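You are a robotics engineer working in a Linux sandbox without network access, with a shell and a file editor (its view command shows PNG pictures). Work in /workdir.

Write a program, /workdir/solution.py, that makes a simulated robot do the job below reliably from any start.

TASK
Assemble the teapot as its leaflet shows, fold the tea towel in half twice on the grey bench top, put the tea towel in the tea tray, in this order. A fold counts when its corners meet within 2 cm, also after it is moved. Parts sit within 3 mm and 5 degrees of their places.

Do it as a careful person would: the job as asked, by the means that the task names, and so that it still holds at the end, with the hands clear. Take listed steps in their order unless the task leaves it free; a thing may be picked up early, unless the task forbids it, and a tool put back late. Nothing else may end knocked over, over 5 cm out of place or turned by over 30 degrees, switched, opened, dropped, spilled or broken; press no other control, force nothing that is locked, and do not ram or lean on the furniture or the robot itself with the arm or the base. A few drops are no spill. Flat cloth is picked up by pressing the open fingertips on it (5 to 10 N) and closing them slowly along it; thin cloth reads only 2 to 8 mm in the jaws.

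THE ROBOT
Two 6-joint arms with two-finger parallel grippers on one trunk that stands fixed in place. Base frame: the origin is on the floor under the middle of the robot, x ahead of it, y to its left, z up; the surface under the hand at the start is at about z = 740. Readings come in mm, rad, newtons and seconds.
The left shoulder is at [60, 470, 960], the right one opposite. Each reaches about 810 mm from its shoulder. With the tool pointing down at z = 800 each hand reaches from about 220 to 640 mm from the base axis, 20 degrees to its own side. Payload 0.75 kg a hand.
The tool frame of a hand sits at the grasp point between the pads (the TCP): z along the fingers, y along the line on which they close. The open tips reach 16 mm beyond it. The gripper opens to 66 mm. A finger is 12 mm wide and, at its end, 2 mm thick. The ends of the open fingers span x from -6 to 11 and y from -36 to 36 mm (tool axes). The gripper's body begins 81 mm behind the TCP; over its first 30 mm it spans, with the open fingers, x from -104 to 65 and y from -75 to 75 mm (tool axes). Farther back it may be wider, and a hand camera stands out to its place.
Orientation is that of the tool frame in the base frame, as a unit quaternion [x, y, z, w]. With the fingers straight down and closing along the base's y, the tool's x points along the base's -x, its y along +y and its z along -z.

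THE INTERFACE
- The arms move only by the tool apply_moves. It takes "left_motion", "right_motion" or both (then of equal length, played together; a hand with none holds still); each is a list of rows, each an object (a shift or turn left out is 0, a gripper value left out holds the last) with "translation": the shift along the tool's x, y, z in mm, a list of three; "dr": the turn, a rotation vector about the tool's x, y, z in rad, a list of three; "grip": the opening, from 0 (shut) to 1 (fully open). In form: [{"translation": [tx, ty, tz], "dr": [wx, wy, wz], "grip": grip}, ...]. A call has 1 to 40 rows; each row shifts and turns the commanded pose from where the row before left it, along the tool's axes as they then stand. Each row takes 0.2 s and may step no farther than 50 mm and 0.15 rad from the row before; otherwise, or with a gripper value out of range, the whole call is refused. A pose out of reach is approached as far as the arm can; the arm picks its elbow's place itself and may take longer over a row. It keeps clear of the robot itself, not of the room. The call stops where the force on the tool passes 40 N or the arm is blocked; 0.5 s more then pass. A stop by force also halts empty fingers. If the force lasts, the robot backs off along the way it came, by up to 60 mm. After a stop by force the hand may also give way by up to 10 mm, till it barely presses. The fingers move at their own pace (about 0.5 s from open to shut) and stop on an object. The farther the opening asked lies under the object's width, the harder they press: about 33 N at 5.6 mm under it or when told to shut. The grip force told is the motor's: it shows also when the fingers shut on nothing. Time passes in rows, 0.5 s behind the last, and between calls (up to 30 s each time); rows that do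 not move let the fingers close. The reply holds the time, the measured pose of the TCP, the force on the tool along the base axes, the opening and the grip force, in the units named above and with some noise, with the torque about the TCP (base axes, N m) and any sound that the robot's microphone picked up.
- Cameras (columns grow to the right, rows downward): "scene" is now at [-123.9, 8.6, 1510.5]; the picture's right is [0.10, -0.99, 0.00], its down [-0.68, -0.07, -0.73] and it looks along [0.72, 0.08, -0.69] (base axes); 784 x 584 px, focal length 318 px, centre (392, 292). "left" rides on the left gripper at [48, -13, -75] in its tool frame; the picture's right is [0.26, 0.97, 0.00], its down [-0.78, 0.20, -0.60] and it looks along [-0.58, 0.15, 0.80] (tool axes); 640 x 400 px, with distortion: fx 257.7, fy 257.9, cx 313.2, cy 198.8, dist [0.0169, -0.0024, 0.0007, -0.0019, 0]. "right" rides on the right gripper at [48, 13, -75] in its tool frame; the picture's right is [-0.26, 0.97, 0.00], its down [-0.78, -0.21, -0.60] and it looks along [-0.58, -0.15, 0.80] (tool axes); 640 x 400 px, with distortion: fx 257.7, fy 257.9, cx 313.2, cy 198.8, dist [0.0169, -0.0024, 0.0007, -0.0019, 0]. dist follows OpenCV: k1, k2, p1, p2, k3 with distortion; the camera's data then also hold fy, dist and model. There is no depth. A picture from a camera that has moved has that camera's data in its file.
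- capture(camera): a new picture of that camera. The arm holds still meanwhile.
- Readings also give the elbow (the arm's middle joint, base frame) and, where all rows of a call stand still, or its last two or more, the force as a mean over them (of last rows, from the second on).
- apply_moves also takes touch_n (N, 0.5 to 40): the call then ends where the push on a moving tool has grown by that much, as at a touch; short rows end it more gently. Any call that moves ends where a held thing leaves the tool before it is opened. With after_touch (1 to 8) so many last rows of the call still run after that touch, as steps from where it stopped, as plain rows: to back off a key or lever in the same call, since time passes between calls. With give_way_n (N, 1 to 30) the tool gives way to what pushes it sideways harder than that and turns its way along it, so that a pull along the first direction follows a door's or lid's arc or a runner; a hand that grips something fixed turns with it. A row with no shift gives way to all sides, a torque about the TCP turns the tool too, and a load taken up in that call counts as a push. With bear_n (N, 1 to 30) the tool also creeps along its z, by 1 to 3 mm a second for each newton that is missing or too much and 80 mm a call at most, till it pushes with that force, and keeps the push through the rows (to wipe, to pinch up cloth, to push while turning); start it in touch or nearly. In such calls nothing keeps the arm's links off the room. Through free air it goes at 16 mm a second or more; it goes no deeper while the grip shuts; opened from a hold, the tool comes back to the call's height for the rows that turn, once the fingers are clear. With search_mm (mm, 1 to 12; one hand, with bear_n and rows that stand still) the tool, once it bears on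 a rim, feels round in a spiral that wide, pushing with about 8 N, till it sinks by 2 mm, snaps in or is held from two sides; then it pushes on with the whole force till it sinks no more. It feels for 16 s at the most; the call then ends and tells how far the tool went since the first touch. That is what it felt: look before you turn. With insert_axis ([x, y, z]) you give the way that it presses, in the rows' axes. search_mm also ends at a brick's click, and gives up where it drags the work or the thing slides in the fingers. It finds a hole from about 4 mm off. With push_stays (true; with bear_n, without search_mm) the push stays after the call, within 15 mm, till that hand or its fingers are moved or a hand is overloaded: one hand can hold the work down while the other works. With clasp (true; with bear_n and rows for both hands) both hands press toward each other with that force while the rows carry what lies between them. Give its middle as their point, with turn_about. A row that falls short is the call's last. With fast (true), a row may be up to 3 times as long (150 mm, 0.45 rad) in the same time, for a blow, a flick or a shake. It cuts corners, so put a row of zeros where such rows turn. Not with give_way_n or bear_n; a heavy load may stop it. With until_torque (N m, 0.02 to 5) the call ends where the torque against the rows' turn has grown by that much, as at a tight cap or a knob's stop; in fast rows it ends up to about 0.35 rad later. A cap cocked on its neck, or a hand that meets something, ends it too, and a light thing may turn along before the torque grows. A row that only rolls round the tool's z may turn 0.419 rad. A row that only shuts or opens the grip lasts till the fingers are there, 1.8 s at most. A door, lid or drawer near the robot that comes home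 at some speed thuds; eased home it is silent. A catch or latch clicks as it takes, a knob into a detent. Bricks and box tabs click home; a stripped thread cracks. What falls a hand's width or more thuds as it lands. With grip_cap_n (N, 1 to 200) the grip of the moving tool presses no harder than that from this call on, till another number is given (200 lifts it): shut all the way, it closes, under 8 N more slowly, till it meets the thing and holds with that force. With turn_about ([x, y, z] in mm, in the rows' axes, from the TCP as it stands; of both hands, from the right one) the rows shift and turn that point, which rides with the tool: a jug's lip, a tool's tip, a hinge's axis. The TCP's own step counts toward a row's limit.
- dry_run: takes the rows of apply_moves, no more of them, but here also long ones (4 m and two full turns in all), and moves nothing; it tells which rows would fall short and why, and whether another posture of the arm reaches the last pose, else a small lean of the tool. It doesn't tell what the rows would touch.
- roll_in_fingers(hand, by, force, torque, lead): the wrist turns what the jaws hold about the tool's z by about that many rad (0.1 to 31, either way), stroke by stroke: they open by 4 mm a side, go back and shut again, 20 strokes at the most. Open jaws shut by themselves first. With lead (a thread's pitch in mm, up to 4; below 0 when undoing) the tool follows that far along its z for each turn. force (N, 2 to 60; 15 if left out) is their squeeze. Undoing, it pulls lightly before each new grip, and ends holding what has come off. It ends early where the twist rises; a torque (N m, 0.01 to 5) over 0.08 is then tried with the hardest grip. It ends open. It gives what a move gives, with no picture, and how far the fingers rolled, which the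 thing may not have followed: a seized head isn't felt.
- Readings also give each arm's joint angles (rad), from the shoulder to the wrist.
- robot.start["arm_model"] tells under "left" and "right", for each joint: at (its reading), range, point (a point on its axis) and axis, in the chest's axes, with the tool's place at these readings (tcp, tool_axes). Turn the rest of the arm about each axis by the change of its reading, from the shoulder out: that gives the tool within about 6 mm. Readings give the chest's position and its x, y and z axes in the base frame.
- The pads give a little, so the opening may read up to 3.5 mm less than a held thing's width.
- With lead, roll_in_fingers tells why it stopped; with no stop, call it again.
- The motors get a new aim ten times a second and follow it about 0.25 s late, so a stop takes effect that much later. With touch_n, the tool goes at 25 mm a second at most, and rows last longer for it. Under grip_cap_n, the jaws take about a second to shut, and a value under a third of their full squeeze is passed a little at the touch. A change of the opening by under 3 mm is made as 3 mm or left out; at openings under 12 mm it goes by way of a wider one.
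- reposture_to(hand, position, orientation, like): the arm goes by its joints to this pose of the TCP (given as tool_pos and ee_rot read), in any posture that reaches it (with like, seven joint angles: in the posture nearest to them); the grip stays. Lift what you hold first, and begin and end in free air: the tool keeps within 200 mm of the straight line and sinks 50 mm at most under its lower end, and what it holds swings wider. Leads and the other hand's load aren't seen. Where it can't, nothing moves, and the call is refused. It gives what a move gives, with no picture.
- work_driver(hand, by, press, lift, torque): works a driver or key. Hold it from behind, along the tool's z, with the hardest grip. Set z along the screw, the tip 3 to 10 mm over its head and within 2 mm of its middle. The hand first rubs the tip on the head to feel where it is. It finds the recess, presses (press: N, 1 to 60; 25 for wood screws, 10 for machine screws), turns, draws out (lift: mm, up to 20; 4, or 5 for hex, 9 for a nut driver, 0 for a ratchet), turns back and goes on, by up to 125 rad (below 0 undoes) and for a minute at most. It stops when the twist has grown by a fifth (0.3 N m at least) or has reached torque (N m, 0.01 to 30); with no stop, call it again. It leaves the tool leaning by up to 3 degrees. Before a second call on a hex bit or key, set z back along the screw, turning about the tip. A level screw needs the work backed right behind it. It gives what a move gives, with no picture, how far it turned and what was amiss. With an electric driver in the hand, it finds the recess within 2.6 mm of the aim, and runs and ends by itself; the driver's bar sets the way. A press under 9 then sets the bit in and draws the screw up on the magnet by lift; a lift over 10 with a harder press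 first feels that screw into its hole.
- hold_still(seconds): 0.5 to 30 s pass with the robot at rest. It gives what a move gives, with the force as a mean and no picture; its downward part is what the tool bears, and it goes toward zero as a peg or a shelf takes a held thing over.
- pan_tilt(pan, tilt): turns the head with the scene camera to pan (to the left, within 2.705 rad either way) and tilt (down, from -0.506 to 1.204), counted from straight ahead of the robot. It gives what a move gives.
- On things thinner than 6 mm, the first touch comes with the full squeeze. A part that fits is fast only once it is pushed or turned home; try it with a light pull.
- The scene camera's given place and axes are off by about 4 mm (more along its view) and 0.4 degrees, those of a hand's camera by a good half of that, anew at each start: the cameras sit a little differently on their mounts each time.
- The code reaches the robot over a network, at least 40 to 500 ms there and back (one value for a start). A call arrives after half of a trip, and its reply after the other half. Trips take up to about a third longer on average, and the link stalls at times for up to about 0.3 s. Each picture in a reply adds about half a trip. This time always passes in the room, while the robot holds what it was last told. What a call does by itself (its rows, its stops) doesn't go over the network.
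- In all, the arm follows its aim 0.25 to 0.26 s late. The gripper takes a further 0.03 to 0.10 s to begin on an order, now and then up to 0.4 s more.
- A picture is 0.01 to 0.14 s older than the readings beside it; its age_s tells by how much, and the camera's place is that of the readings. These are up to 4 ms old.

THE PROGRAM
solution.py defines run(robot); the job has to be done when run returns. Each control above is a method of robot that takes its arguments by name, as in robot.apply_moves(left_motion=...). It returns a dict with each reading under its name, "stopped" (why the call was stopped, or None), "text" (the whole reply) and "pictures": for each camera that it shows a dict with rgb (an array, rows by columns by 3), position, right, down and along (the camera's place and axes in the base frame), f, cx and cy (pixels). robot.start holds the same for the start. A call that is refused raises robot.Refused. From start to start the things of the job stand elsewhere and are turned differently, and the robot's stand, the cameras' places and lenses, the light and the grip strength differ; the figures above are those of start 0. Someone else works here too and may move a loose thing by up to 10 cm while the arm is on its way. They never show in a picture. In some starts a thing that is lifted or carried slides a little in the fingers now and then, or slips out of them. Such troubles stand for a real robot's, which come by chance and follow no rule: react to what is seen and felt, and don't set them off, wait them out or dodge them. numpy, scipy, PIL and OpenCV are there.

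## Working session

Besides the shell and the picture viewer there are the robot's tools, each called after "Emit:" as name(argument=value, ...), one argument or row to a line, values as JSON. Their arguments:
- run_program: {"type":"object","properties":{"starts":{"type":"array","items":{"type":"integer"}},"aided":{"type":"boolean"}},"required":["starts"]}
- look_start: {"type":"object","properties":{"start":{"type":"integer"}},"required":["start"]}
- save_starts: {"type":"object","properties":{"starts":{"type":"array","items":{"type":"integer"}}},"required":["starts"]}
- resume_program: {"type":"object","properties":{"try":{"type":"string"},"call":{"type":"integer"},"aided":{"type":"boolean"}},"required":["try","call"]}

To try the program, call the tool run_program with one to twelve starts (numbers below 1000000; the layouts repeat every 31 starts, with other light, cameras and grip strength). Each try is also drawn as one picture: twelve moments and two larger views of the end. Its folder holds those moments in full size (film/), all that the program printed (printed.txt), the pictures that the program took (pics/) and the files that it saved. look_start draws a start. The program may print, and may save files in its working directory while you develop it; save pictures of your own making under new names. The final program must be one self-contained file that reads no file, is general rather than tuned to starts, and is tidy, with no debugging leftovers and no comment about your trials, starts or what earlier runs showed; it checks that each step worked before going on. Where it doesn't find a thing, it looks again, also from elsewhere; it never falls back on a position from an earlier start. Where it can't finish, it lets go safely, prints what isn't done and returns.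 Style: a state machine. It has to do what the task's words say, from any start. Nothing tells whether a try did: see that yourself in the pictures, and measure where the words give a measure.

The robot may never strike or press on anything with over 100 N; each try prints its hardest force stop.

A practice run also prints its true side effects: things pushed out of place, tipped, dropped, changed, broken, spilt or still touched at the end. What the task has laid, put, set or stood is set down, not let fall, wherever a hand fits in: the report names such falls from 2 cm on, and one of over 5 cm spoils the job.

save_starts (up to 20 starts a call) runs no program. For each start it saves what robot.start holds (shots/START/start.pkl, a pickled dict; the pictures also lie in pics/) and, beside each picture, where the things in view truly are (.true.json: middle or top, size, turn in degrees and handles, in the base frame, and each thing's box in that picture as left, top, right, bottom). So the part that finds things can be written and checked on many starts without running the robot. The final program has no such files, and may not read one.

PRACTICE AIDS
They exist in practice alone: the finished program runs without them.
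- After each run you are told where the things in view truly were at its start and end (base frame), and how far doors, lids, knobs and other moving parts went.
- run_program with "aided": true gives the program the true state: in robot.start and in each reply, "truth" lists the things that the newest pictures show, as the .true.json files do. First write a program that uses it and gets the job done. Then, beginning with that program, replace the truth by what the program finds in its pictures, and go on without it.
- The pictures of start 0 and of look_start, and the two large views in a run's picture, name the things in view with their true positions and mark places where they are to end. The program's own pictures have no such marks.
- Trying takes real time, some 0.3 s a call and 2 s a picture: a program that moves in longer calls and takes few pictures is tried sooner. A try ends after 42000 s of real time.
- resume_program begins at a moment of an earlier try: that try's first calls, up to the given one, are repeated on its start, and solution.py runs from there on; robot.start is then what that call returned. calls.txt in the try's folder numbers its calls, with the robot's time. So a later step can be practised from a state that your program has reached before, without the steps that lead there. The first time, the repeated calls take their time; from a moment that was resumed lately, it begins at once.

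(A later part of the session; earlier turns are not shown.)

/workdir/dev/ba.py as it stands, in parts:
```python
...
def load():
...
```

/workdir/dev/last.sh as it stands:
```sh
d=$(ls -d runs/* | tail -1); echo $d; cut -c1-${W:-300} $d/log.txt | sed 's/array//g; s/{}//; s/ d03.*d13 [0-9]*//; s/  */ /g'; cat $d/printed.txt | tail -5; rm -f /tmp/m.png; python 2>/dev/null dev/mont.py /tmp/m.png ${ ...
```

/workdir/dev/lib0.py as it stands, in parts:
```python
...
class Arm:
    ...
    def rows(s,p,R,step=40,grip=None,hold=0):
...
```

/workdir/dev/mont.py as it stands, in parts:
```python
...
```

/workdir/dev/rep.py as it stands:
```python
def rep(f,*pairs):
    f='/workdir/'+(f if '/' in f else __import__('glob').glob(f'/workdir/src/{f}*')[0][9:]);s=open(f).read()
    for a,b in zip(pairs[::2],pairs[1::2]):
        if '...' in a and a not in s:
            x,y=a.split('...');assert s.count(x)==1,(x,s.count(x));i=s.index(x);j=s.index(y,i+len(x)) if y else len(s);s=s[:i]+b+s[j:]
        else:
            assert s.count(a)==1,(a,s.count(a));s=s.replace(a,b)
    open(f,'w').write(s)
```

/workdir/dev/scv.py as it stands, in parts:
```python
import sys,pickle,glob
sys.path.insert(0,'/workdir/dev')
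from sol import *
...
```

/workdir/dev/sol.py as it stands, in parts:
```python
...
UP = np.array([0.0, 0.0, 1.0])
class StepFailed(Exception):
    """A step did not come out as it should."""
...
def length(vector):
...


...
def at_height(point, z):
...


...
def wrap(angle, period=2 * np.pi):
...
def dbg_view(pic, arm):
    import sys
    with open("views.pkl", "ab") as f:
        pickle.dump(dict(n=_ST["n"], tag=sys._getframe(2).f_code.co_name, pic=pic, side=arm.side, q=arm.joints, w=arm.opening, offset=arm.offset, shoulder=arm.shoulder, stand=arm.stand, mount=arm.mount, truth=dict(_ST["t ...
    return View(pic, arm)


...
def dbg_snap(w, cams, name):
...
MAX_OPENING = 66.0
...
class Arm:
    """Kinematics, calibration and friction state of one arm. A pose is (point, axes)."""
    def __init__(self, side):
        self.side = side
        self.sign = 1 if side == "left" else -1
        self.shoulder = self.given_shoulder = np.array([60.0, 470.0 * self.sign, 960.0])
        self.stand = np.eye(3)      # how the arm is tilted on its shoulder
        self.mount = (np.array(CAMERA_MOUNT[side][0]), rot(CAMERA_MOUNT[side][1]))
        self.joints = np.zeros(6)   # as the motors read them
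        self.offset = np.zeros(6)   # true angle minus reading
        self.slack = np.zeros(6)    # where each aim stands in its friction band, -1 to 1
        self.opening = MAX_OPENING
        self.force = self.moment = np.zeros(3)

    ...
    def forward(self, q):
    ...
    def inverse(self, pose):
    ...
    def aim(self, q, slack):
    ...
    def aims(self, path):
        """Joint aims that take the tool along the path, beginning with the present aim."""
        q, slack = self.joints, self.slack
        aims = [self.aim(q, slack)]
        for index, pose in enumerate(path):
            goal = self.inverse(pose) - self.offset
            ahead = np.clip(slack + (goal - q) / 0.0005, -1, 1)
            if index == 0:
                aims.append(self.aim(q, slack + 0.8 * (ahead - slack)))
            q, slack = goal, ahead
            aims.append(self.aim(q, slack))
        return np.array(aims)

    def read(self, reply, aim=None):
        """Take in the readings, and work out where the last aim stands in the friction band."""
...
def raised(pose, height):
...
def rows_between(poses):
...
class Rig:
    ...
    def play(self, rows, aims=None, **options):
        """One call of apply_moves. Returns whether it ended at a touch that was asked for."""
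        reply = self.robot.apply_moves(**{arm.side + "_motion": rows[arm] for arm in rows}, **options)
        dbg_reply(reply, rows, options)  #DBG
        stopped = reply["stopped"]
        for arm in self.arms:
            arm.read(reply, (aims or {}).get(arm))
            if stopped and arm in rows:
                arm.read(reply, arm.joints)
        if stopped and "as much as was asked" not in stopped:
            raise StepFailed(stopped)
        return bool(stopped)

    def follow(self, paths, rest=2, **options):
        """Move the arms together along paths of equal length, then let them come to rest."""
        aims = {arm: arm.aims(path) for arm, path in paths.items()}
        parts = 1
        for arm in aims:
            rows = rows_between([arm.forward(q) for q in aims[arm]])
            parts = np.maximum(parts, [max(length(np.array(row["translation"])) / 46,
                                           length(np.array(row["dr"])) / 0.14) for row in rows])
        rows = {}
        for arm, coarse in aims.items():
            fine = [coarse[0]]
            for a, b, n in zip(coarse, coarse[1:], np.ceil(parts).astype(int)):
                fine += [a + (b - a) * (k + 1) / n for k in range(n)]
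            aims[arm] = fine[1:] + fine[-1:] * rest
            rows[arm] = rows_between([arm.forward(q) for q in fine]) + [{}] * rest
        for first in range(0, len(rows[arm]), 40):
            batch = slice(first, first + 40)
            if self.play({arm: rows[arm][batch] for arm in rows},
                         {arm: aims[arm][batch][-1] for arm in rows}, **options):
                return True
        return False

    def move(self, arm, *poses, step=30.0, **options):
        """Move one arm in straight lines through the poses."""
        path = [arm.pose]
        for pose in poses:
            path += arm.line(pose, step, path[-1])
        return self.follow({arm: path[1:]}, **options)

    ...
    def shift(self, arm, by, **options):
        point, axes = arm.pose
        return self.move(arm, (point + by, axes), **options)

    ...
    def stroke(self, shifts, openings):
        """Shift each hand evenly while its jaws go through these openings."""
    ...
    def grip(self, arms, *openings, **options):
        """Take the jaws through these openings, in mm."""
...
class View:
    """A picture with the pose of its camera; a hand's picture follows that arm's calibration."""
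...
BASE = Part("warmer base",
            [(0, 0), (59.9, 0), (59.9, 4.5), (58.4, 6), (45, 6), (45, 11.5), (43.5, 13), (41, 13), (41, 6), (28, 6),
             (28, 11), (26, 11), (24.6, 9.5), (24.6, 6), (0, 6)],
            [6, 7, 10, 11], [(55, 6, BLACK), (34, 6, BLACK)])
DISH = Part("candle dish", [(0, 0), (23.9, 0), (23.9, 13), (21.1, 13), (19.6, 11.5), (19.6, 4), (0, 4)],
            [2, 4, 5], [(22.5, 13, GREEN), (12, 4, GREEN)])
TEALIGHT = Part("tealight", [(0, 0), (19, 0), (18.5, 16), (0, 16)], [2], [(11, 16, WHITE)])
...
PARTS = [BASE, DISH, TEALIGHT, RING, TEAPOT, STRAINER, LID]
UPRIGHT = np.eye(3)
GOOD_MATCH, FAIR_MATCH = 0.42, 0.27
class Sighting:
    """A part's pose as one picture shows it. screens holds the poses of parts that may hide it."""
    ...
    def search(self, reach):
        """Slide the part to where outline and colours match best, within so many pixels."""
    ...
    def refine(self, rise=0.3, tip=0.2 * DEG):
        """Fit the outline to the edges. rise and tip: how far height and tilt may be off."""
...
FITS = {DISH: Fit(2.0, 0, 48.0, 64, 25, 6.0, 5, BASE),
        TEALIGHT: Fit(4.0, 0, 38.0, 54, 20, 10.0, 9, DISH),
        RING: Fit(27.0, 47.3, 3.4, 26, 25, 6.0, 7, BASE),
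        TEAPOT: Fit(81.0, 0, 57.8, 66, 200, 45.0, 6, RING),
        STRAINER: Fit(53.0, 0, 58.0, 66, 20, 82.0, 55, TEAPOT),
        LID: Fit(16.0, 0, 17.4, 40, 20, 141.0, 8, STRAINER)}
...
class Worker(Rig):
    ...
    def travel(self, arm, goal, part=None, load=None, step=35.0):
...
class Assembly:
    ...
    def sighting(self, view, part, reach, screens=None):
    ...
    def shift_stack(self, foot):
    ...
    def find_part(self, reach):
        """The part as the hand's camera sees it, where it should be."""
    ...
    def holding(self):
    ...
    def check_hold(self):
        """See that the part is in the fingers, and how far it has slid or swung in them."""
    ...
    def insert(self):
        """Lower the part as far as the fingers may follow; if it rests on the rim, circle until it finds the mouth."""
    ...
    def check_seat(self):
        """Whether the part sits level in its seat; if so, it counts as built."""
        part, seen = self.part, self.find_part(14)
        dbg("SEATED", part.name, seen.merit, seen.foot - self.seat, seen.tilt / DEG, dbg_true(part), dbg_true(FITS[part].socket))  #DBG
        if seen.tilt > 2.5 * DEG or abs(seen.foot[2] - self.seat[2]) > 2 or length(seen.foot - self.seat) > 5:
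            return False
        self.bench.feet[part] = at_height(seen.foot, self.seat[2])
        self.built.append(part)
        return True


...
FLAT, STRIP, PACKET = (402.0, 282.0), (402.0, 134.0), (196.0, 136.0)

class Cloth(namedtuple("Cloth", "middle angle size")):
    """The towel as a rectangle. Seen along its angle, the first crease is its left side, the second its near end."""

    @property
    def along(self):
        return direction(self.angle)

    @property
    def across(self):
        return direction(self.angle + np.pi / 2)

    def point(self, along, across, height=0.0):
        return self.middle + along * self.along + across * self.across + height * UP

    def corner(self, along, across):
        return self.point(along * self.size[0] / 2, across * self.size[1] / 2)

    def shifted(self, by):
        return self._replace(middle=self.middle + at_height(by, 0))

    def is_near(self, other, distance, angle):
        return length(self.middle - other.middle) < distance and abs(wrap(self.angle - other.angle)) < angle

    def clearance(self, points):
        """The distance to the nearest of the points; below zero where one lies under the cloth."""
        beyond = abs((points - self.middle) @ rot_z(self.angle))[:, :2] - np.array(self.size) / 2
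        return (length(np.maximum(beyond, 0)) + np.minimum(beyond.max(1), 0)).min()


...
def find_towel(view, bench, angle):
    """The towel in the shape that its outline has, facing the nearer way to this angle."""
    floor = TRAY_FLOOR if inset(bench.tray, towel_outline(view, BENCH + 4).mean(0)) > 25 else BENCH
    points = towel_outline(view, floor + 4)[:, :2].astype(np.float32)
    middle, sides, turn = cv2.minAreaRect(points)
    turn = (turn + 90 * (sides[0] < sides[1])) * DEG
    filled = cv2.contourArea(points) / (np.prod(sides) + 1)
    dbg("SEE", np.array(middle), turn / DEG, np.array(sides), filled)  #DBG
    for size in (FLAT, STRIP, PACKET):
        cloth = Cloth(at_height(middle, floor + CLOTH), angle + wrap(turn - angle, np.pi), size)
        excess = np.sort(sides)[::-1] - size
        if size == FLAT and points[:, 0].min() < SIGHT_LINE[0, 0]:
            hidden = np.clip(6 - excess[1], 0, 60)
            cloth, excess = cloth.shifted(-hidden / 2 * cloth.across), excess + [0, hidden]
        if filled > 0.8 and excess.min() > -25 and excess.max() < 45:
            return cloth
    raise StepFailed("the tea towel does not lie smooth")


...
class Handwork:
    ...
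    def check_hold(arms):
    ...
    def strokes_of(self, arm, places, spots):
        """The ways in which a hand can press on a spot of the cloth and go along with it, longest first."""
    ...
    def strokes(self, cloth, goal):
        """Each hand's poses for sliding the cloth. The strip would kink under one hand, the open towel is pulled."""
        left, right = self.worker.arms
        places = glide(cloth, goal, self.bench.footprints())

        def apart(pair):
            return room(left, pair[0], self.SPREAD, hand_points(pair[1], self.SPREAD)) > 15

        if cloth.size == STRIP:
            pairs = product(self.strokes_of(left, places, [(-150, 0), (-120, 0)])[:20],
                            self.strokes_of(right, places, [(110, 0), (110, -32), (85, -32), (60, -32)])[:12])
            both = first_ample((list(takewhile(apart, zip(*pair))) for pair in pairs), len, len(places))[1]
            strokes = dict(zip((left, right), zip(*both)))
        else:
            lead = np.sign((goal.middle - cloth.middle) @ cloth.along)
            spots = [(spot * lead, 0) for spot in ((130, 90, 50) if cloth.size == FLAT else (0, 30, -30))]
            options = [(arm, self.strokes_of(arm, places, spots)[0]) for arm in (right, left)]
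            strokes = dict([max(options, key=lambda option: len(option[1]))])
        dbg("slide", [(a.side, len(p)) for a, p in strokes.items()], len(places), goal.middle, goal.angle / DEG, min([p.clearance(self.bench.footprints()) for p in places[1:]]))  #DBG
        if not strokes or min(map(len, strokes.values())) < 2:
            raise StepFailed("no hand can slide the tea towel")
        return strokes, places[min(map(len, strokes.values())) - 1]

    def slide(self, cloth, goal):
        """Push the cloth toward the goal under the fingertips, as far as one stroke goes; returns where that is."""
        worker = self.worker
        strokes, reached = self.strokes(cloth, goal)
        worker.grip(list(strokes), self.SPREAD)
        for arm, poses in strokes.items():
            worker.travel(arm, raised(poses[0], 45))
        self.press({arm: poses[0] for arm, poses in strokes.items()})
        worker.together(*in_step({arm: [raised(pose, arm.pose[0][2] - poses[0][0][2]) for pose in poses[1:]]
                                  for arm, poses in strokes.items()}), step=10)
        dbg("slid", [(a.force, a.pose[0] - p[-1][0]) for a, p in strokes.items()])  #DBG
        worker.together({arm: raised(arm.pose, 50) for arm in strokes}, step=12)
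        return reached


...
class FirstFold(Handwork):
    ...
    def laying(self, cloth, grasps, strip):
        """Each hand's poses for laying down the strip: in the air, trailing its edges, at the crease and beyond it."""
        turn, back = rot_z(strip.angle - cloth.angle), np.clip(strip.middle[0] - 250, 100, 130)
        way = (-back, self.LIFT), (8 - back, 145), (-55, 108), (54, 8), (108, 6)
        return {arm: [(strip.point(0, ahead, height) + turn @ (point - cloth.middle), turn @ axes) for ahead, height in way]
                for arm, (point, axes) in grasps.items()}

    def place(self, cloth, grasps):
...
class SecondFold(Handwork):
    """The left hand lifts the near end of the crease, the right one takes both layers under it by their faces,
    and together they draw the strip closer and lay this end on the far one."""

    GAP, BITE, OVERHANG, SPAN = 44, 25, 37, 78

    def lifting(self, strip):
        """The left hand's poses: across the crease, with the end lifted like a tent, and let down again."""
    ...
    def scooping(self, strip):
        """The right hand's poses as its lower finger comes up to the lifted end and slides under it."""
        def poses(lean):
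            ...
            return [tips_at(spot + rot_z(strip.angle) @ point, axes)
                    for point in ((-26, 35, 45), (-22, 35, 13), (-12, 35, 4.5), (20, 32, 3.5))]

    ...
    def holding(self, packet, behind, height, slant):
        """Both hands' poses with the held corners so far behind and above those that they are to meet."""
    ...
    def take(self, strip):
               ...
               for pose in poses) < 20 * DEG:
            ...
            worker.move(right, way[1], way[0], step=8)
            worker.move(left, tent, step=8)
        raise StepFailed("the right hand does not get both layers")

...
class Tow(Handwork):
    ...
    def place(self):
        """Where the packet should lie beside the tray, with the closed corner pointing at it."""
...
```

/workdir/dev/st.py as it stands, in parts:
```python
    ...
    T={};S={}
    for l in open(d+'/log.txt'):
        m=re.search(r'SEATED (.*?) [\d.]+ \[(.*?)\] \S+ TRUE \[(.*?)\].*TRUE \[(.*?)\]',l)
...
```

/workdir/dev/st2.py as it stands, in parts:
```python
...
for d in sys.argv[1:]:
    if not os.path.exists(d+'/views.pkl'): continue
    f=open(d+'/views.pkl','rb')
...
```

```bash
cd /workdir && cat > dev/rel_t.py <<'E'
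import sys,pickle,os,re;sys.path.insert(0,'/workdir/dev')
from sol import *
import sol;sol.dbg=lambda *a:0
R={}
for d in sys.argv[1:]:
    if not os.path.exists(d+'/views.pkl'): continue
    seats={int(m[1]):m[2] for m in re.finditer(r'\[(\d+) \d+\] SEATED ([a-z ]*) ',open(d+'/log.txt').read())}
    f=open(d+'/views.pkl','rb');out=[]
    while 1:
        try: v=pickle.load(f)
        except Exception: break
        if v['n'] not in seats: continue
        part=[p for p in PARTS if p.name==seats[v['n']]][0]
        if part in(DISH,TEALIGHT): continue
        a=Arm(v['side']);a.offset,a.shoulder,a.stand,a.mount,a.joints,a.opening=v['offset'],v['shoulder'],v['stand'],v['mount'],v['q'],v['w']
        view=View(v['pic'],a);T=v['truth']
        tr={p:at_height(T[p.name.split()[-1]]['centre'],740+(FITS[p].seat if p is not BASE else 0)) for p in PARTS[:PARTS.index(part)+1]}
        poses={p:(x,UPRIGHT) for p,x in tr.items()}
        e={}
        for p in tr:
            if p in(DISH,TEALIGHT): continue
            s=Sighting(view,p,poses[p],poses).search(8).refine();e[p]=(s.foot-tr[p])[:2],s.merit,s.share
            R.setdefault((part.name,p.name),[]).append([*e[p][0],s.merit,s.share])
        out.append(part.name[:6]+':'+' '.join(f'{p.name.split()[-1][0]}({x[0]:.1f},{x[1]:.1f}|{m*100:.0f})' for p,(x,m,_) in e.items()))
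    print(d[5:],*out,sep='  ')
for (a,b),x in R.items():
    x=np.array(x);y=np.array(R[a,a]);ok=x[:,2]>0.3
    print(a,'view:',b,'abs',x[ok,:2].mean(0).round(1),x[ok,:2].std(0).round(1),'rel to part',(x-y)[ok,:2].mean(0).round(1),(x-y)[ok,:2].std(0).round(1),ok.mean().round(2),x[:,3].mean().round(2))
E
python dev/rel_t.py runs/055* runs/057* | cut -c1-330
```

```text
055_start31  warmer:b(-0.3,0.1|65) r(0.2,-0.2|67)  teapot:b(0.0,0.0|0) r(0.0,0.0|0) t(0.7,-0.4|86)  strain:b(0.0,0.0|0) r(0.0,0.0|0) t(-0.6,-0.8|80) s(-0.3,-1.2|64)  lid:b(0.0,0.0|0) r(0.0,0.0|0) t(-1.0,-1.1|83) s(-0.7,-1.1|61) l(-1.6,-1.1|74)
055_start32  warmer:b(-0.5,1.0|65) r(-0.1,-0.1|70)  teapot:b(0.0,0.0|0) r(0.0,0.0|0) t(0.3,0.7|83)  strain:b(0.0,0.0|0) r(0.0,0.0|0) t(-0.3,1.3|78) s(-0.2,0.7|59)  lid:b(0.0,1.5|0) r(0.0,0.0|0) t(-0.5,1.0|83) s(-2.8,-0.1|50) l(-0.0,0.1|84)
055_start33  warmer:b(0.5,1.6|63) r(0.1,1.0|64)  teapot:b(0.0,0.0|0) r(0.0,0.0|0) t(0.5,1.2|85)  strain:b(0.0,0.0|0) r(0.0,0.0|0) t(-0.6,0.8|80) s(-0.3,1.1|62)  lid:b(0.0,0.0|0) r(0.0,0.0|0) t(-0.3,2.2|81) s(-2.2,1.5|53) l(0.1,1.1|82)
055_start34  warmer:b(0.5,0.0|65) r(0.2,-0.5|62)  teapot:b(0.0,0.0|0) r(0.0,0.0|0) t(1.1,-0.1|87)  strain:b(0.0,0.0|0) r(0.0,0.0|0) t(0.4,-0.6|83) s(-0.0,-0.5|63)  lid:b(0.0,0.0|0) r(0.0,0.0|0) t(-0.4,-0.4|82) s(-1.9,-0.1|52) l(0.0,-0.6|84)
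055_start38  warmer:b(-0.6,-0.5|56) r(-0.0,-0.7|63)  teapot:b(0.0,0.0|0) r(0.0,0.0|0) t(0.2,0.2|83)  strain:b(0.0,0.0|0) r(0.0,0.0|0) t(0.0,-0.7|79) s(-0.2,-1.6|69)  lid:b(0.0,0.0|0) r(0.0,0.0|0) t(-1.4,0.7|80) s(-0.4,0.3|60) l(-0.5,0.1|77)
055_start40  warmer:b(0.4,-0.4|66) r(-0.3,0.2|69)  teapot:b(0.0,0.0|0) r(0.0,0.0|0) t(-0.2,0.4|85)  strain:b(0.3,1.0|0) r(0.0,0.0|0) t(-1.0,0.5|82) s(-0.5,0.1|60)  lid:b(1.0,1.3|0) r(0.0,0.0|0) t(-1.3,0.4|77) s(-3.4,0.2|52) l(-0.8,-0.2|85)
055_start45  warmer:b(0.1,1.7|64) r(-0.2,2.1|70)  teapot:b(1.6,0.9|0) r(0.0,0.0|0) t(0.5,1.9|85)  strain:b(0.1,1.9|0) r(0.0,0.0|0) t(0.4,1.4|83) s(0.2,1.2|62)  lid:b(0.6,0.9|0) r(0.0,0.0|0) t(0.4,1.7|83) s(1.1,1.9|57) l(0.3,1.1|86)
057_start43  warmer:b(0.1,1.0|59) r(0.3,0.7|62)  teapot:b(0.0,0.0|0) r(0.0,0.0|0) t(0.8,1.4|85)  strain:b(0.0,0.0|0) r(0.0,0.0|0) t(0.2,0.5|72) s(0.8,0.7|60)  lid:b(0.0,0.0|0) r(0.0,0.0|0) t(0.4,0.7|69) s(-2.1,0.9|61) l(0.9,0.6|73)
057_start46  warmer:b(0.9,1.3|62) r(0.6,1.0|63)  teapot:b(0.0,0.0|0) r(0.0,0.0|0) t(1.2,0.7|82)  strain:b(0.0,0.0|0) r(0.0,0.0|0) t(-0.3,0.6|75) s(0.2,0.2|61)  lid:b(0.0,0.0|0) r(0.0,0.0|0) t(-0.3,0.6|73) s(-2.1,1.0|65) l(0.4,0.3|74)
057_start47  warmer:b(0.4,0.3|60) r(0.5,-0.1|69)  teapot:b(0.0,0.0|0) r(0.0,0.0|0) t(0.8,-0.6|86)  strain:b(0.0,0.0|0) r(0.0,0.0|0) t(-0.1,-0.4|81) s(0.3,-0.5|63)  lid:b(0.0,0.0|0) r(0.0,0.0|0) t(-0.3,-0.2|78) s(-1.8,-0.2|57) l(-0.1,-1.0|76)
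057_start49  warmer:b(1.4,2.8|61) r(0.9,2.3|63)  teapot:b(0.9,3.4|0) r(0.0,0.0|0) t(0.7,3.2|77)  strain:b(0.7,1.5|0) r(0.0,0.0|0) t(0.1,2.2|66) s(1.0,2.4|66)  lid:b(0.0,0.0|0) r(0.0,0.0|0) t(-0.2,2.4|66) s(-0.3,3.0|48) l(0.1,2.2|75)
057_start50  warmer:b(-1.1,1.9|56) r(-0.2,0.6|72)  teapot:b(0.0,0.0|0) r(0.0,0.0|0) t(-0.1,0.8|83)
057_start52  warmer:b(-0.8,0.1|60) r(-0.3,-0.8|62)  teapot:b(0.0,0.0|0) r(0.0,0.0|0) t(0.6,0.8|80)  strain:b(0.0,0.0|0) r(0.0,0.0|0) t(-0.2,0.6|75) s(0.2,0.3|59)  lid:b(0.0,0.0|0) r(0.0,0.0|0) t(-0.5,0.5|66) s(-0.2,-0.2|61) l(-0.6,-0.5|70)
057_start53  warmer:b(0.1,-0.1|64) r(0.6,-0.6|73)  teapot:b(0.0,0.0|0) r(0.0,0.0|0) t(0.5,-0.7|81)  strain:b(0.0,0.0|0) r(0.0,0.0|0) t(-0.2,-0.3|79) s(0.4,-0.4|58)  lid:b(0.0,0.0|0) r(0.0,0.0|0) t(-0.2,-0.2|78) s(0.4,-0.7|49) l(0.2,-1.1|83)
057_start54  warmer:b(0.1,1.4|66) r(0.4,1.1|65)  teapot:b(0.7,0.5|0) r(0.0,0.0|0) t(0.1,1.3|82)  strain:b(0.0,0.0|0) r(0.0,0.0|0) t(-0.1,1.7|77) s(0.5,1.3|62)  lid:b(1.3,3.1|0) r(0.0,0.0|0) t(-0.5,1.5|78) s(0.2,2.1|48) l(0.6,1.7|86)
057_start59  warmer:b(0.9,0.1|67) r(0.8,0.0|64)  teapot:b(2.0,-0.6|0) r(0.0,0.0|0) t(1.2,0.1|82)  strain:b(0.0,0.0|0) r(0.0,0.0|0) t(0.3,-0.1|77) s(0.5,-0.8|60)  lid:b(0.4,1.3|0) r(0.0,0.0|0) t(0.1,0.4|74) s(0.3,-0.5|59) l(0.3,0.1|80)
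057_start60  warmer:b(0.5,0.5|68) r(1.3,-0.2|70)  teapot:b(0.0,0.0|0) r(0.0,0.0|0) t(1.3,0.6|87)  strain:b(0.0,0.0|0) r(0.0,0.0|0) t(1.3,0.2|84) s(0.6,0.2|62)  lid:b(0.0,0.0|0) r(0.0,0.0|0) t(1.5,0.5|87) s(-1.3,1.4|51) l(0.6,0.1|84)
warmer ring view: warmer base abs [0.2 0.7] [0.6 0.9] rel to part [-0.1  0.4] [0.5 0.5] 1.0 1.0
warmer ring view: warmer ring abs [0.3 0.3] [0.4 0.9] rel to part [0. 0.] [0. 0.] 1.0 0.95
teapot view: warmer base abs [nan nan] [nan nan] rel to part [nan nan] [nan nan] 0.0 0.0
teapot view: warmer ring abs [nan nan] [nan nan] rel to part [nan nan] [nan nan] 0.0 0.0
teapot view: teapot abs [0.6 0.7] [0.4 0.9] rel to part [0. 0.] [0. 0.] 1.0 0.94
strainer view: warmer base abs [nan nan] [nan nan] rel to part [nan nan] [nan nan] 0.0 0.04
strainer view: warmer ring abs [nan nan] [nan nan] rel to part [nan nan] [nan nan] 0.0 0.0
strainer view: teapot abs [-0.   0.4] [0.5 0.9] rel to part [-0.2  0.2] [0.4 0.3] 1.0 0.9
strainer view: strainer abs [0.2 0.2] [0.4 1. ] rel to part [0. 0.] [0. 0.] 1.0 1.0
lid view: warmer base abs [nan nan] [nan nan] rel to part [nan nan] [nan nan] 0.0 0.0
lid view: warmer ring abs [nan nan] [nan nan] rel to part [nan nan] [nan nan] 0.0 0.0
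lid view: teapot abs [-0.3  0.7] [0.7 0.9] rel to part [-0.3  0.5] [0.5 0.4] 1.0 0.95
lid view: strainer abs [-1.1  0.6] [1.3 1.1] rel to part [-1.1  0.4] [1.4 0.4] 1.0 1.0
lid view: lid abs [-0.   0.2] [0.6 0.9] rel to part [0. 0.] [0. 0.] 1.0 1.0/workdir/dev/rel_t.py:28: RuntimeWarning: Mean of empty slice.
  print(a,'view:',b,'abs',x[ok,:2].mean(0).round(1),x[ok,:2].std(0).round(1),'rel to part',(x-y)[ok,:2].mean(0).round(1),(x-y)[ok,:2].std(0).round(1),ok.mean().round(2),x[:,3].mean().round(2))
numpy/_core/_methods.py:136: RuntimeWarning: invalid value encountered in divide
  ret = um.true_divide(
numpy/_core/_methods.py:222: RuntimeWarning: Degrees of freedom <= 0 for slice
  ret = _var(a, axis=axis, dtype=dtype, out=out, ddof=ddof,
numpy/_core/_methods.py:180: RuntimeWarning: invalid value encountered in divide
  arrmean = um.true_divide(arrmean, div, out=arrmean,
numpy/_core/_methods.py:211: RuntimeWarning: invalid value encountered in divide
  ret = um.true_divide(
```

```bash
cd /workdir && grep -h "SEE" runs/057_start59/log.txt | head -6; grep -h SEE runs/057_start46/log.txt | head -4; python dev/mont.py /tmp/m.png 3 0.8 0 runs/057_start59/s369_scene_see.png runs/057_start59/s383_scene_see.png runs/057_start59/s411_scene_see.png $(ls runs/057_start46/*scene_see.png | sed -n 1,3p)
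```

```text
[324 605] SEE [400.   93.6] 88.14 [408.6 288.3] 0.93
[339 634] SEE [394.4 111.8] 89.05 [408.4 286.8] 0.93
[369 693] SEE [335. 113.] 90.61 [150.3 412.9] 0.91
[383 734] SEE [525.5 -52.2] 141.18 [156. 377.] 0.82
[389 742] SEE [525.2 -52. ] 141.18 [156. 377.] 0.82
[395 751] SEE [526.2 -51.6] 141.18 [156.  377.9] 0.82
[313 602] SEE [386.1  47.3] 89.38 [409.6 288.2] 0.93
[343 667] SEE [333.  49.] 90.31 [148.2 413.4] 0.91
[358 709] SEE [530.5 -85.7] 146.31 [163.1 374.4] 0.78
[364 718] SEE [530.5 -85.7] 146.31 [163.1 374.4] 0.78
```

View /tmp/m.png

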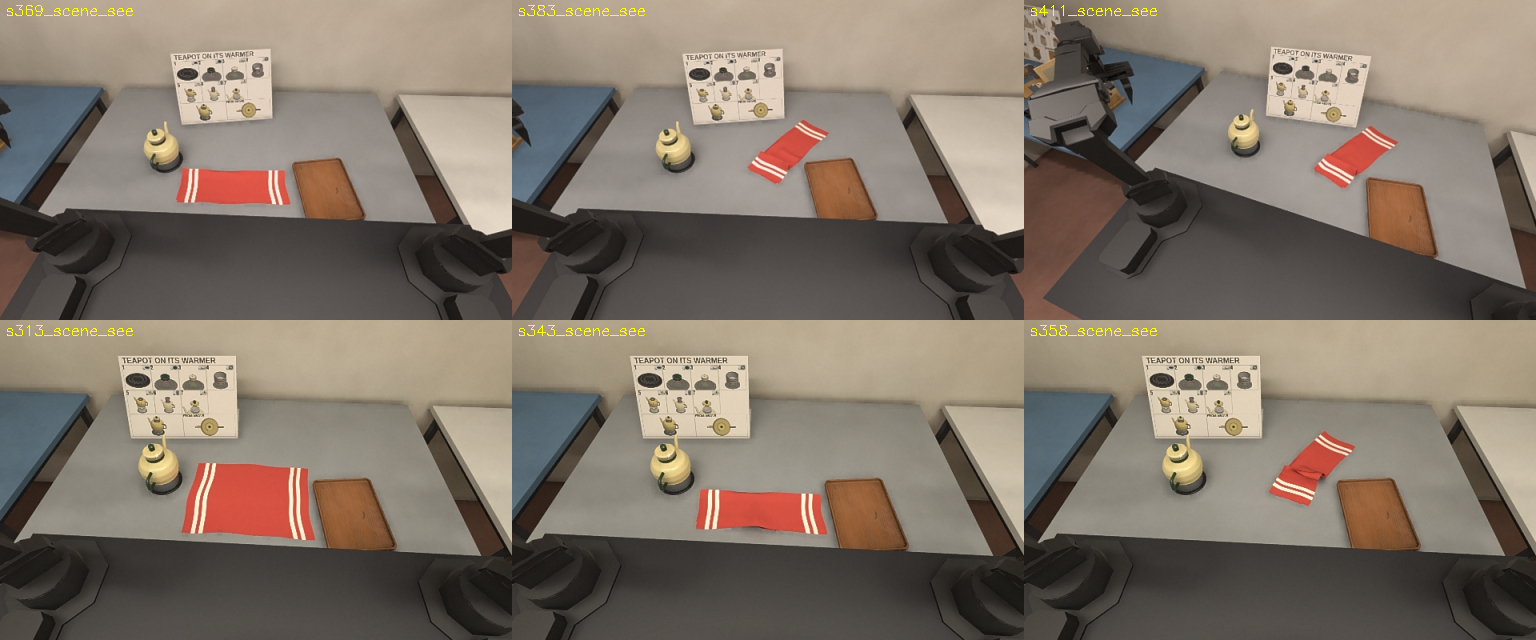

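```bash
cd /workdir && for d in runs/055* runs/057*; do awk -v d=${d:5} '/\] SEE/{if(p){print d, pre, "->", $0; p=0} s=$0} / slide \[\(.left., [0-9]+\), \(.right/{p=1; pre=$0} p&&/ pressed| slid /{pre=pre" "$0}' $d/log.txt; done | sed 's/array//g; s/\[[0-9]* [0-9]*\]//g; s/[(),]//g; s/  */ /g; s/.left. //; s/.right. //; s/741\. //; s/start//' | sed 's/pressed.*slid /slid /' | cut -c1-230
```

```text
055_31 slide [10 10] 10 [560.5 -9.5 ] -25.00 24.63 slid [[-3.8 5.5 4.6] [2.8 1.5 0.5] [-2.4 -1.3 7.8] [0.9 1.8 1.5]] -> SEE [557.4 -10.2] 153.16 [147.7 407.5] 0.89
055_32 slide [11 11] 11 [557.6 -65.2 ] -30.00 23.42 slid [[-4.1 5.6 3.3] [-0.6 -0.4 0.8] [-5.9 -2.3 4.5] [-2.1 2.3 1.5]] -> SEE [555.6 -64.4] 149.88 [146.5 408. ] 0.90
055_33 slide [10 10] 10 [557.6 -96.7 ] -30.00 25.92 slid [[-4. 6.5 4.4] [ 1.4 -0.3 1. ] [-3.1 -0.7 5.7] [-0.4 3.4 1.2]] -> SEE [554.2 -94. ] 149.57 [147.9 407.5] 0.88
055_34 slide [9 9] 9 [ 553.1 -114.2 ] -35.00 21.97 slid [[-3.6 5.6 4. ] [3.6 0.2 0.3] [-5.7 -1.7 4.7] [-0.9 5.4 0.9]] -> SEE [ 544.7 -103.5] 142.26 [147.2 406.9] 0.90
055_38 slide [12 12] 12 [557.6 -75.2 ] -30.00 21.61 slid [[-3.9 6.2 5.1] [2. 1.3 0.8] [1.4 0.1 3.6] [0.2 3.2 0.9]] -> SEE [547.2 -71. ] 146.58 [152.2 392.2] 0.86
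055_39 slide [10 10] 10 [ 553.1 -114.2 ] -35.00 23.23 slid [[-3.2 3.2 5.4] [1.9 0.5 0.6] [-1.1 1.3 4.8] [-1. 7.4 0.8]] -> SEE [ 548.9 -102.2] 144.46 [148.1 412.7] 0.90
055_40 slide [7 7] 7 [ 547. -111.8 ] -40.00 26.15 slid [[-3.8 5.6 6.9] [-0.8 -0.3 0.5] [0.7 0.1 0.9] [-0.9 -0.8 0. ]] -> SEE [ 543.6 -111.9] 139.23 [149. 405.9] 0.90
055_41 slide [9 9] 9 [ 553.1 -114.2 ] -35.00 19.26 slid [[-1.9 5.6 6.8] [5.5 3. 1. ] [4.9 2.2 1.3] [0.6 0.7 1.6]] -> SEE [ 551.1 -109.7] 142.28 [151.9 409.1] 0.88
055_45 slide [10 10] 10 [ 553.1 -114.2 ] -35.00 36.38 slid [[-3.7 6.7 6.1] [2.8 1.3 0.4] [-6.7 -2. 6. ] [-0.1 5.2 0.6]] -> SEE [ 539.5 -106.9] 143.56 [147.2 405.2] 0.91
057_43 slide [12 12] 12 [557.6 -75.2 ] -30.00 24.33 slid [[-3.6 4.5 5.1] [3.8 4.1 0.7] [1.7 0.7 3.4] [0.7 3.3 2. ]] -> SEE [552.4 -65.3] 149.16 [149. 390.1] 0.89
057_46 slide [12 12] 12 [557.6 -96.7 ] -30.00 15.65 slid [[-2.9 6.4 2.1] [0.7 0.1 1.2] [-6.4 -2.2 5.5] [-0.2 4.4 0.7]] -> SEE [530.5 -85.7] 146.31 [163.1 374.4] 0.78
057_47 slide [9 9] 9 [ 553.1 -114.2 ] -35.00 22.54 slid [[-5. 6.3 3.1] [ 1.5 -0.6 0.6] [2. 0.4 0.8] [3.5 1. 2.1]] -> SEE [ 550.9 -111.4] 144.78 [147.9 406.3] 0.90
057_48 slide [11 11] 11 [557.6 -85.2 ] -30.00 24.85 slid [[-4.7 6.2 5.7] [1.8 0.7 0.5] [ 3.2 1.7 -0.3] [ 4.1 -3.9 1.4]] -> SEE [550.5 -88. ] 147.96 [146. 406.3] 0.89
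057_49 slide [10 10] 10 [ 553.1 -114.2 ] -35.00 30.84 slid [[ 3.2 -5.7 1.1] [1.7 0.9 0.3] [-3.3 -0.2 3.2] [-0.8 4.2 0.7]] -> SEE [ 533.5 -113.4] 139.26 [150.3 402.6] 0.87
057_49 slide [2 2] 2 [ 553.1 -114.2 ] -35.00 72.51 slid [[-4.5 6.5 9. ] [-1.1 -2.2 0.4] [-5.1 -2.6 7.6] [1. 2.4 0.5]] -> SEE [ 551.2 -113.2] 145.19 [147.4 404.7] 0.88
057_51 slide [9 9] 9 [ 553.1 -114.2 ] -35.00 19.78 slid [[-2.9 4.2 4. ] [1.7 2.7 0.9] [-6.5 -1.2 5.1] [-2. 6.3 0.9]] -> SEE [ 539.6 -103. ] 143.76 [147.7 402.6] 0.89
057_52 slide [11 11] 11 [557.6 -25.2 ] -30.00 19.58 slid [[-3.6 5. 2.9] [2.2 1. 1.1] [-5.8 -1.5 6.7] [-3.2 5. 0.6]] -> SEE [548.9 -30.9] 145.21 [148.9 411.5] 0.89
057_53 slide [9 9] 9 [ 553.1 -114.2 ] -35.00 20.90 slid [[ 0.4 -1.4 7. ] [3.1 1.6 0.4] [5. 1.7 1.7] [-0.3 2.4 1. ]] -> SEE [ 552.8 -112.2] 144.31 [146.8 409. ] 0.89
057_54 slide [9 9] 9 [ 553.1 -114.2 ] -35.00 40.29 slid [[-3.9 5.2 5.9] [2.7 0.4 0.4] [-7.8 -2.4 7.9] [-0.1 7.3 0.9]] -> SEE [ 552.2 -109.2] 145.97 [149.4 404. ] 0.89
057_59 slide [13 13] 13 [557.6 -55.2 ] -30.00 -1.23 slid [[-4. 4.8 3.9] [0.2 1.9 0.9] [-0.2 1.3 3.6] [0.9 2.2 1.2]] -> SEE [525.5 -52.2] 141.18 [156. 377.] 0.82
057_59 slide [3 3] 3 [557.6 -55.2 ] -30.00 30.48 slid [[-4.4 5.8 9.8] [1.5 0.3 0.7] [4. 2.8 2.6] [-0.6 2.6 0.4]] -> SEE [556.8 -55.7] 150.04 [154.3 378. ] 0.83
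057_60 slide [8 8] 8 [ 553.1 -114.2 ] -35.00 18.18 slid [[ 2.9 -3.4 0.4] [ 2.4 -0.8 0.4] [-1.1 -0.2 5.3] [0.5 2.6 0.7]] -> SEE [ 552.8 -112.3] 145.46 [149.6 408.3] 0.89
```

```bash
cd /workdir && cat dev/stiff.py | head -30; grep -l "stiff" runs/*/printed.txt runs/*/solution.py 2>/dev/null | head -3; for s in 46 59 48; do grep -E " pressed " runs/057_start$s/log.txt | sed 's/array//g; s/  */ /g' | cut -c1-150 | head -4;  done; sed -n '370,380p' runs/057_start59/calls.txt
```

```text
def run(robot):
    w=Worker(Spy(robot));dbg_restore(w);a=w.right;D=[]
    for p,lean,roll in(((290,-600),0,0),((430,-620),0,60),((590,-570),0,0),((740,-560),35,0),((480,-600),30,0)):
        p=at_height(p,740);pose=tips_at(p,a.facing(p,lean*DEG,roll*DEG))
        if lean==30: pose=tips_at(p,tool_axes(.9,30*DEG))
        w.move(a,raised(pose,60),raised(pose,10))
        for d in np.arange(-2,14,1.5):
            w.move(a,raised(pose,5),step=4);w.move(a,raised(pose,-d),step=2.5);aim=_ST['aim'][a];r=w.robot.hold_still(seconds=1)
            D.append((p,d,aim,a.joints,a.force,np.array(r['right_ft_force']),np.array(r['right_moment']),tips_of(a.pose)-p));pickle.dump(D,open('d.pkl','wb'))
            if a.force[2]>20: break
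        w.move(a,raised(pose,60))
runs/011_start8/solution.py
runs/012_start19/solution.py
runs/012_start27/solution.py
[326 627] pressed [(([ 0.9, -0.8, 0.3]), ([-2.5, 2.6, 8.9])), (([ 1.3, 1.2, -0. ]), ([-1.2, -1.4, 10.1]))]
[351 688] pressed [(([-0.1, -0.6, 1.4]), ([0. , 0.9, 7.7])), (([1.6, 0.4, 0.8]), ([-0.7, -1.2, 7.9]))]
[333 623] pressed [(([ 2.8, 3.1, -0.5]), ([-3.4, -6.4, 8.8]))]
[352 660] pressed [(([-1. , 1.7, 0.5]), ([-2.9, 1.7, 9. ])), (([ 0.7, -0. , 0. ]), ([-2.6, -3.4, 10.4]))]
[376 713] pressed [(([-0.4, -1.7, 0.5]), ([-0.9, 0.8, 7.7])), (([1.3, 1. , 0.7]), ([-1.5, -3.5, 7.3]))]
[405 775] pressed [(([0.9, 0.7, 0.9]), ([-2.6, 2.8, 8.5])), (([4.2, 3.6, 0.5]), ([-5. , -3.6, 9. ]))]
[436 820] pressed [(([0.7, 2. , 0.3]), ([-4.7, 2.9, 7.4])), (([-0.7, 1.2, 0.4]), ([-3.2, -1.4, 7.8]))]
[460 879] pressed [(([0.6, 0.5, 0.3]), ([-1.1, 1.2, 9.7])), (([ 1.8, -0.1, 0.7]), ([-0.7, 0.4, 12.2]))]
[477 915] pressed [(([ 1. , -1.1, -0.5]), ([-1.8, 2.2, 7.5]))]
[518 992] pressed [(([3.2, 1.7, 2. ]), ([-3.1, -4.3, 8.1]))]
370 695.9 s apply_moves
371 700.9 s apply_moves
372 706.5 s apply_moves
373 708.3 s apply_moves
374 710.5 s apply_moves
375 711.7 s apply_moves
376 712.9 s apply_moves
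377 721.6 s apply_moves
378 723.5 s apply_moves
379 725.8 s apply_moves
380 732.8 s apply_moves
```

```bash
cd /workdir && ls runs/*/d.pkl; python - <<'E'
import pickle,glob,sys;sys.path.insert(0,'/workdir/dev')
from sol import *
for f in glob.glob('runs/*/d.pkl')[:1]:
    D=pickle.load(open(f,'rb'))
    for x in D[::2]:
        try: print(int(length((x[0]-[60,-470,0])[:2])),x[1],x[5].round(1),x[7][2].round(1),((x[2]-x[3])*1000).round()[1:3])
        except Exception as e: print(e);break
E
```

```text
runs/008_start11/d.pkl
runs/008_start19/d.pkl
runs/008_start25/d.pkl
runs/008_start27/d.pkl
runs/008_start3/d.pkl
runs/008_start4/d.pkl
runs/008_start6/d.pkl
runs/008_start8/d.pkl
runs/013_start8/d.pklTraceback (most recent call last):
  File "<stdin>", line 5, in <module>
KeyError: slice(None, None, 2)
```

```bash
cd /workdir && python - <<'E'
import pickle,glob,sys;sys.path.insert(0,'/workdir/dev')
from sol import *
D=pickle.load(open('runs/013_start8/d.pkl','rb'))
for x in D[::2]:
    print(int(length((x[0]-[60,-470,0])[:2])),x[1],x[5].round(1),x[7][2].round(1),((x[2]-x[3])*1000).round()[1:3])
E
```

```text
264 -2.0 [-1.8  1.2  0.6] 1.0 [ -4. -13.]
264 1.0 [-3.5  1.  14.4] 0.4 [ 5. -4.]
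264 4.0 [-6.3  3.1 23.5] 0.0 [15. -8.]
399 -0.5 [-3.5  2.3  0.8] 1.0 [ -3. -12.]
399 2.5 [-2.3  0.7  9.9] 0.2 [ 2. -1.]
399 5.5 [-5.2  1.8 16.2] 0.3 [ 10. -12.]
539 -2.0 [-5.  2.  1.] 0.9 [ -8. -17.]
539 1.0 [1.2 0.5 0.4] 0.7 [ -0. -11.]
539 4.0 [-8.1  2.   5.8] 0.1 [ -2. -10.]
539 7.0 [-9.2  2.1 11.3] -0.0 [ 7. -8.]
539 10.0 [-11.7   2.1  19.6] -0.4 [11. -9.]
685 -2.0 [-2.6  0.1  3.5] 3.5 [-6. -6.]
685 1.0 [0.9 0.2 1. ] 3.5 [ -2. -18.]
685 4.0 [-13.5   0.8  13.8] 2.9 [  7. -24.]
439 -2.0 [ 0.1 -1.4  6.1] 3.4 [-1. -4.]
439 1.0 [-9.8  2.3 12.4] 2.8 [ 3. -9.]
```

```bash
cd /workdir && cp -r src /tmp/src_057 && cp -r src dev/src_057 && python - <<'E'
import sys;sys.path.insert(0,'dev')
from rep import rep
rep('10',
'''        self.opening = MAX_OPENING
        self.force =''','''        self.trend = np.zeros(6)    # which way each joint was last sent, -1 to 1
        self.opening = MAX_OPENING
        self.force =''',
'''        q, slack = self.joints, self.slack
        aims = [self.aim(q, slack)]
        for index, pose in enumerate(path):
            goal = self.inverse(pose) - self.offset
''','''        q, goals = self.joints, [self.inverse(pose) - self.offset for pose in path]
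        slack = np.where((goals[0] - q) * self.trend > 0, self.trend, self.slack)
        aims = [self.aim(q, slack)]
        for index, goal in enumerate(goals):
''',
'''            aims.append(self.aim(q, slack))
        return np.array(aims)''','''            aims.append(self.aim(q, slack))
        self.trend = slack
        return np.array(aims)''',
'''                arm.read(reply, arm.joints)
''','''                arm.read(reply, arm.joints)
                arm.trend = arm.slack
''',
'''    def follow(self, paths, rest=2, **options):
        """Move the arms together along paths of equal length, then let them come to rest."""
''','''    def follow(self, paths, rest=2, opening=None):
        """Move the arms together along paths of equal length, with the jaws going evenly to an opening if given."""
''',
'''            rows[arm] = rows_between([arm.forward(q) for q in fine]) + [{}] * rest
        for first in...    def move(''','''            rows[arm] = rows_between([arm.forward(q) for q in fine]) + [{}] * rest
            if opening:
                for row, gap in zip(rows[arm], np.linspace(arm.opening, opening, len(fine))[1:]):
                    row["grip"] = gap / MAX_OPENING
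        for first in range(0, len(rows[arm]), 40):
            batch = slice(first, first + 40)
            self.play({arm: rows[arm][batch] for arm in rows}, {arm: aims[arm][batch][-1] for arm in rows})

''',
'''        """One call of apply_moves. Returns whether it ended at a touch that was asked for."""''','''        """One call of apply_moves; aims are the joint aims at which its rows end."""''',
'''        if stopped and "as much as was asked" not in stopped:
            raise StepFailed(stopped)
        return bool(stopped)
''','''        if stopped:
            raise StepFailed(stopped)
''',
'''        return self.follow({arm: path[1:]}, **options)''','''        self.follow({arm: path[1:]}, **options)''',
'''        return self.move(arm, (point + by, axes), **options)''','''        self.move(arm, (point + by, axes), **options)''')
rep('75','''        part, seen = self.part, self.find_part(14)
''','''        part, seen = self.part, self.find_part(14)
        if self.landmark is BASE:
            base = self.sighting(seen.view, BASE, 8).refine()
            if base.merit > GOOD_MATCH:
                self.shift_stack(base.foot)
''')
rep('80','''class Cloth(namedtuple("Cloth", "middle angle size")):
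    """The towel as a rectangle. Seen along its angle, the first crease is its left side, the second its near end."""
''','''class Cloth(namedtuple("Cloth", "middle angle size ridge", defaults=[0.0])):
    """The towel as a rectangle, and how much of its length is rucked up in a ridge.

    Seen along its angle, the first crease is its left side and the second its near end.
    """
''',
'''        return length(self.middle - other.middle) < distance and abs(wrap(self.angle - other.angle)) < angle
''','''        return (length(self.middle - other.middle) < distance and abs(wrap(self.angle - other.angle)) < angle
                and self.ridge < 6)
''',
'''        if filled > 0.8 and excess.min() > -25 and excess.max() < 45:
            return cloth
''','''        if size == STRIP:
            cloth = cloth._replace(ridge=np.clip(3 - excess[0], 0, 60))
        if filled > 0.7 and excess.min() + cloth.ridge > -25 and excess.max() < 60:
            return cloth
''')
rep('82','''            pairs = product(self.strokes_of(left, places, [(-150, 0), (-120, 0)])[:20],
                            self.strokes_of(right, places, [(110, 0), (110, -32), (85, -32), (60, -32)])[:12])
''','''            spreads = np.linspace(0, 3 + cloth.ridge / 2, len(places))
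            near, far = ([place.shifted(sign * spread * place.along) for place, spread in zip(places, spreads)]
                         for sign in (-1, 1))
            pairs = product(self.strokes_of(left, near, [(-150, 0), (-120, 0)])[:20],
                            self.strokes_of(right, far, [(110, 0), (110, -32), (85, -32), (60, -32)])[:12])
''',
'''        """Each hand's poses for sliding the cloth. The strip would kink under one hand, the open towel is pulled."""''',
'''        """Each hand's poses for sliding the cloth. One hand pulls it; the strip takes both, which keep it taut."""''',
'''raised(pose, arm.pose[0][2] - poses[0][0][2]) for''','''raised(pose, arm.pose[0][2] - poses[0][0][2] - 2) for''')
rep('85','''way = (-back, self.LIFT), (8 - back, 145), (-55, 108), (54, 8), (108, 6)''','''way = (-back, self.LIFT), (-back, 138), (-35, 110), (54, 8), (108, 6)''',
'44, 25, 37, 78','44, 25, 37, 80',
'''((-26, 35, 45), (-22, 35, 13), (-12, 35, 4.5), (20, 32, 3.5))''','''((-36, 36, 45), (-33, 36, 13), (-27, 36, 3.5), (13, 34, 3))''',
'''        for deeper in (0, 5, 10):...            dbg_snap(worker, "right", "under")''','''        for more in (0, 4, 8):
            self.check_hold([left])
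            way = self.scooping(strip.shifted(more * strip.along))
            worker.travel(right, way[0])
            dbg_snap(worker, "right", "tent")  #DBG
            worker.move(right, *way[1:], step=5)
''',
'''            worker.move(left, tent, step=8)
''','''            worker.move(left, raised(tent, 6 + more), step=8)
''',
'''((50, 100, -10), (20, 60, -22), (7, 28, -35), (7, 30, -35))), step=9)...        dbg_snap(worker, "right", "free")''',
'''((50, 100, -10), (20, 60, -22), (7, 30, -35))), step=9)
        dbg_snap(worker, "left right", "down")  #DBG
        worker.stroke({left: 10 * left.pose[1][:, 1] + 6 * UP}, [7, 13, 19, 25])
        worker.shift(left, -40 * left.pose[1][:, 2], step=6)
        dbg_snap(worker, "left right", "low")  #DBG
        worker.grip([right], 8)
        worker.move(right, self.holding(packet, -8, 23, -35)[right], step=4, opening=25)
        dbg_snap(worker, "right", "open")  #DBG
        worker.move(right, self.holding(packet, -35, 23, -33)[right], step=6)
''')
E
grep -n "touch_n\|as much as" src/*.py; grep -n "follow(\|\.move(.*options\|if worker.move\|if self.move\|= worker.move" src/*.py
```

```text
src/10_arm.py:167:    def follow(self, paths, rest=2, opening=None):
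src/10_arm.py:194:        self.follow({arm: path[1:]}, **options)
src/10_arm.py:203:        self.follow({arm: path[1:] for arm, path in paths.items()})
src/10_arm.py:207:        self.move(arm, (point + by, axes), **options)
src/70_worker.py:29:        self.follow({arm: route(arm, goal, np.concatenate([self.bench.obstacles(part), *others]), load, step)})
src/75_assembly.py:246:                worker.follow({arm: [(point + radius * min(4 - 4 * t, 1) * direction(6 * np.pi * t) + inside * UP, axes)
```

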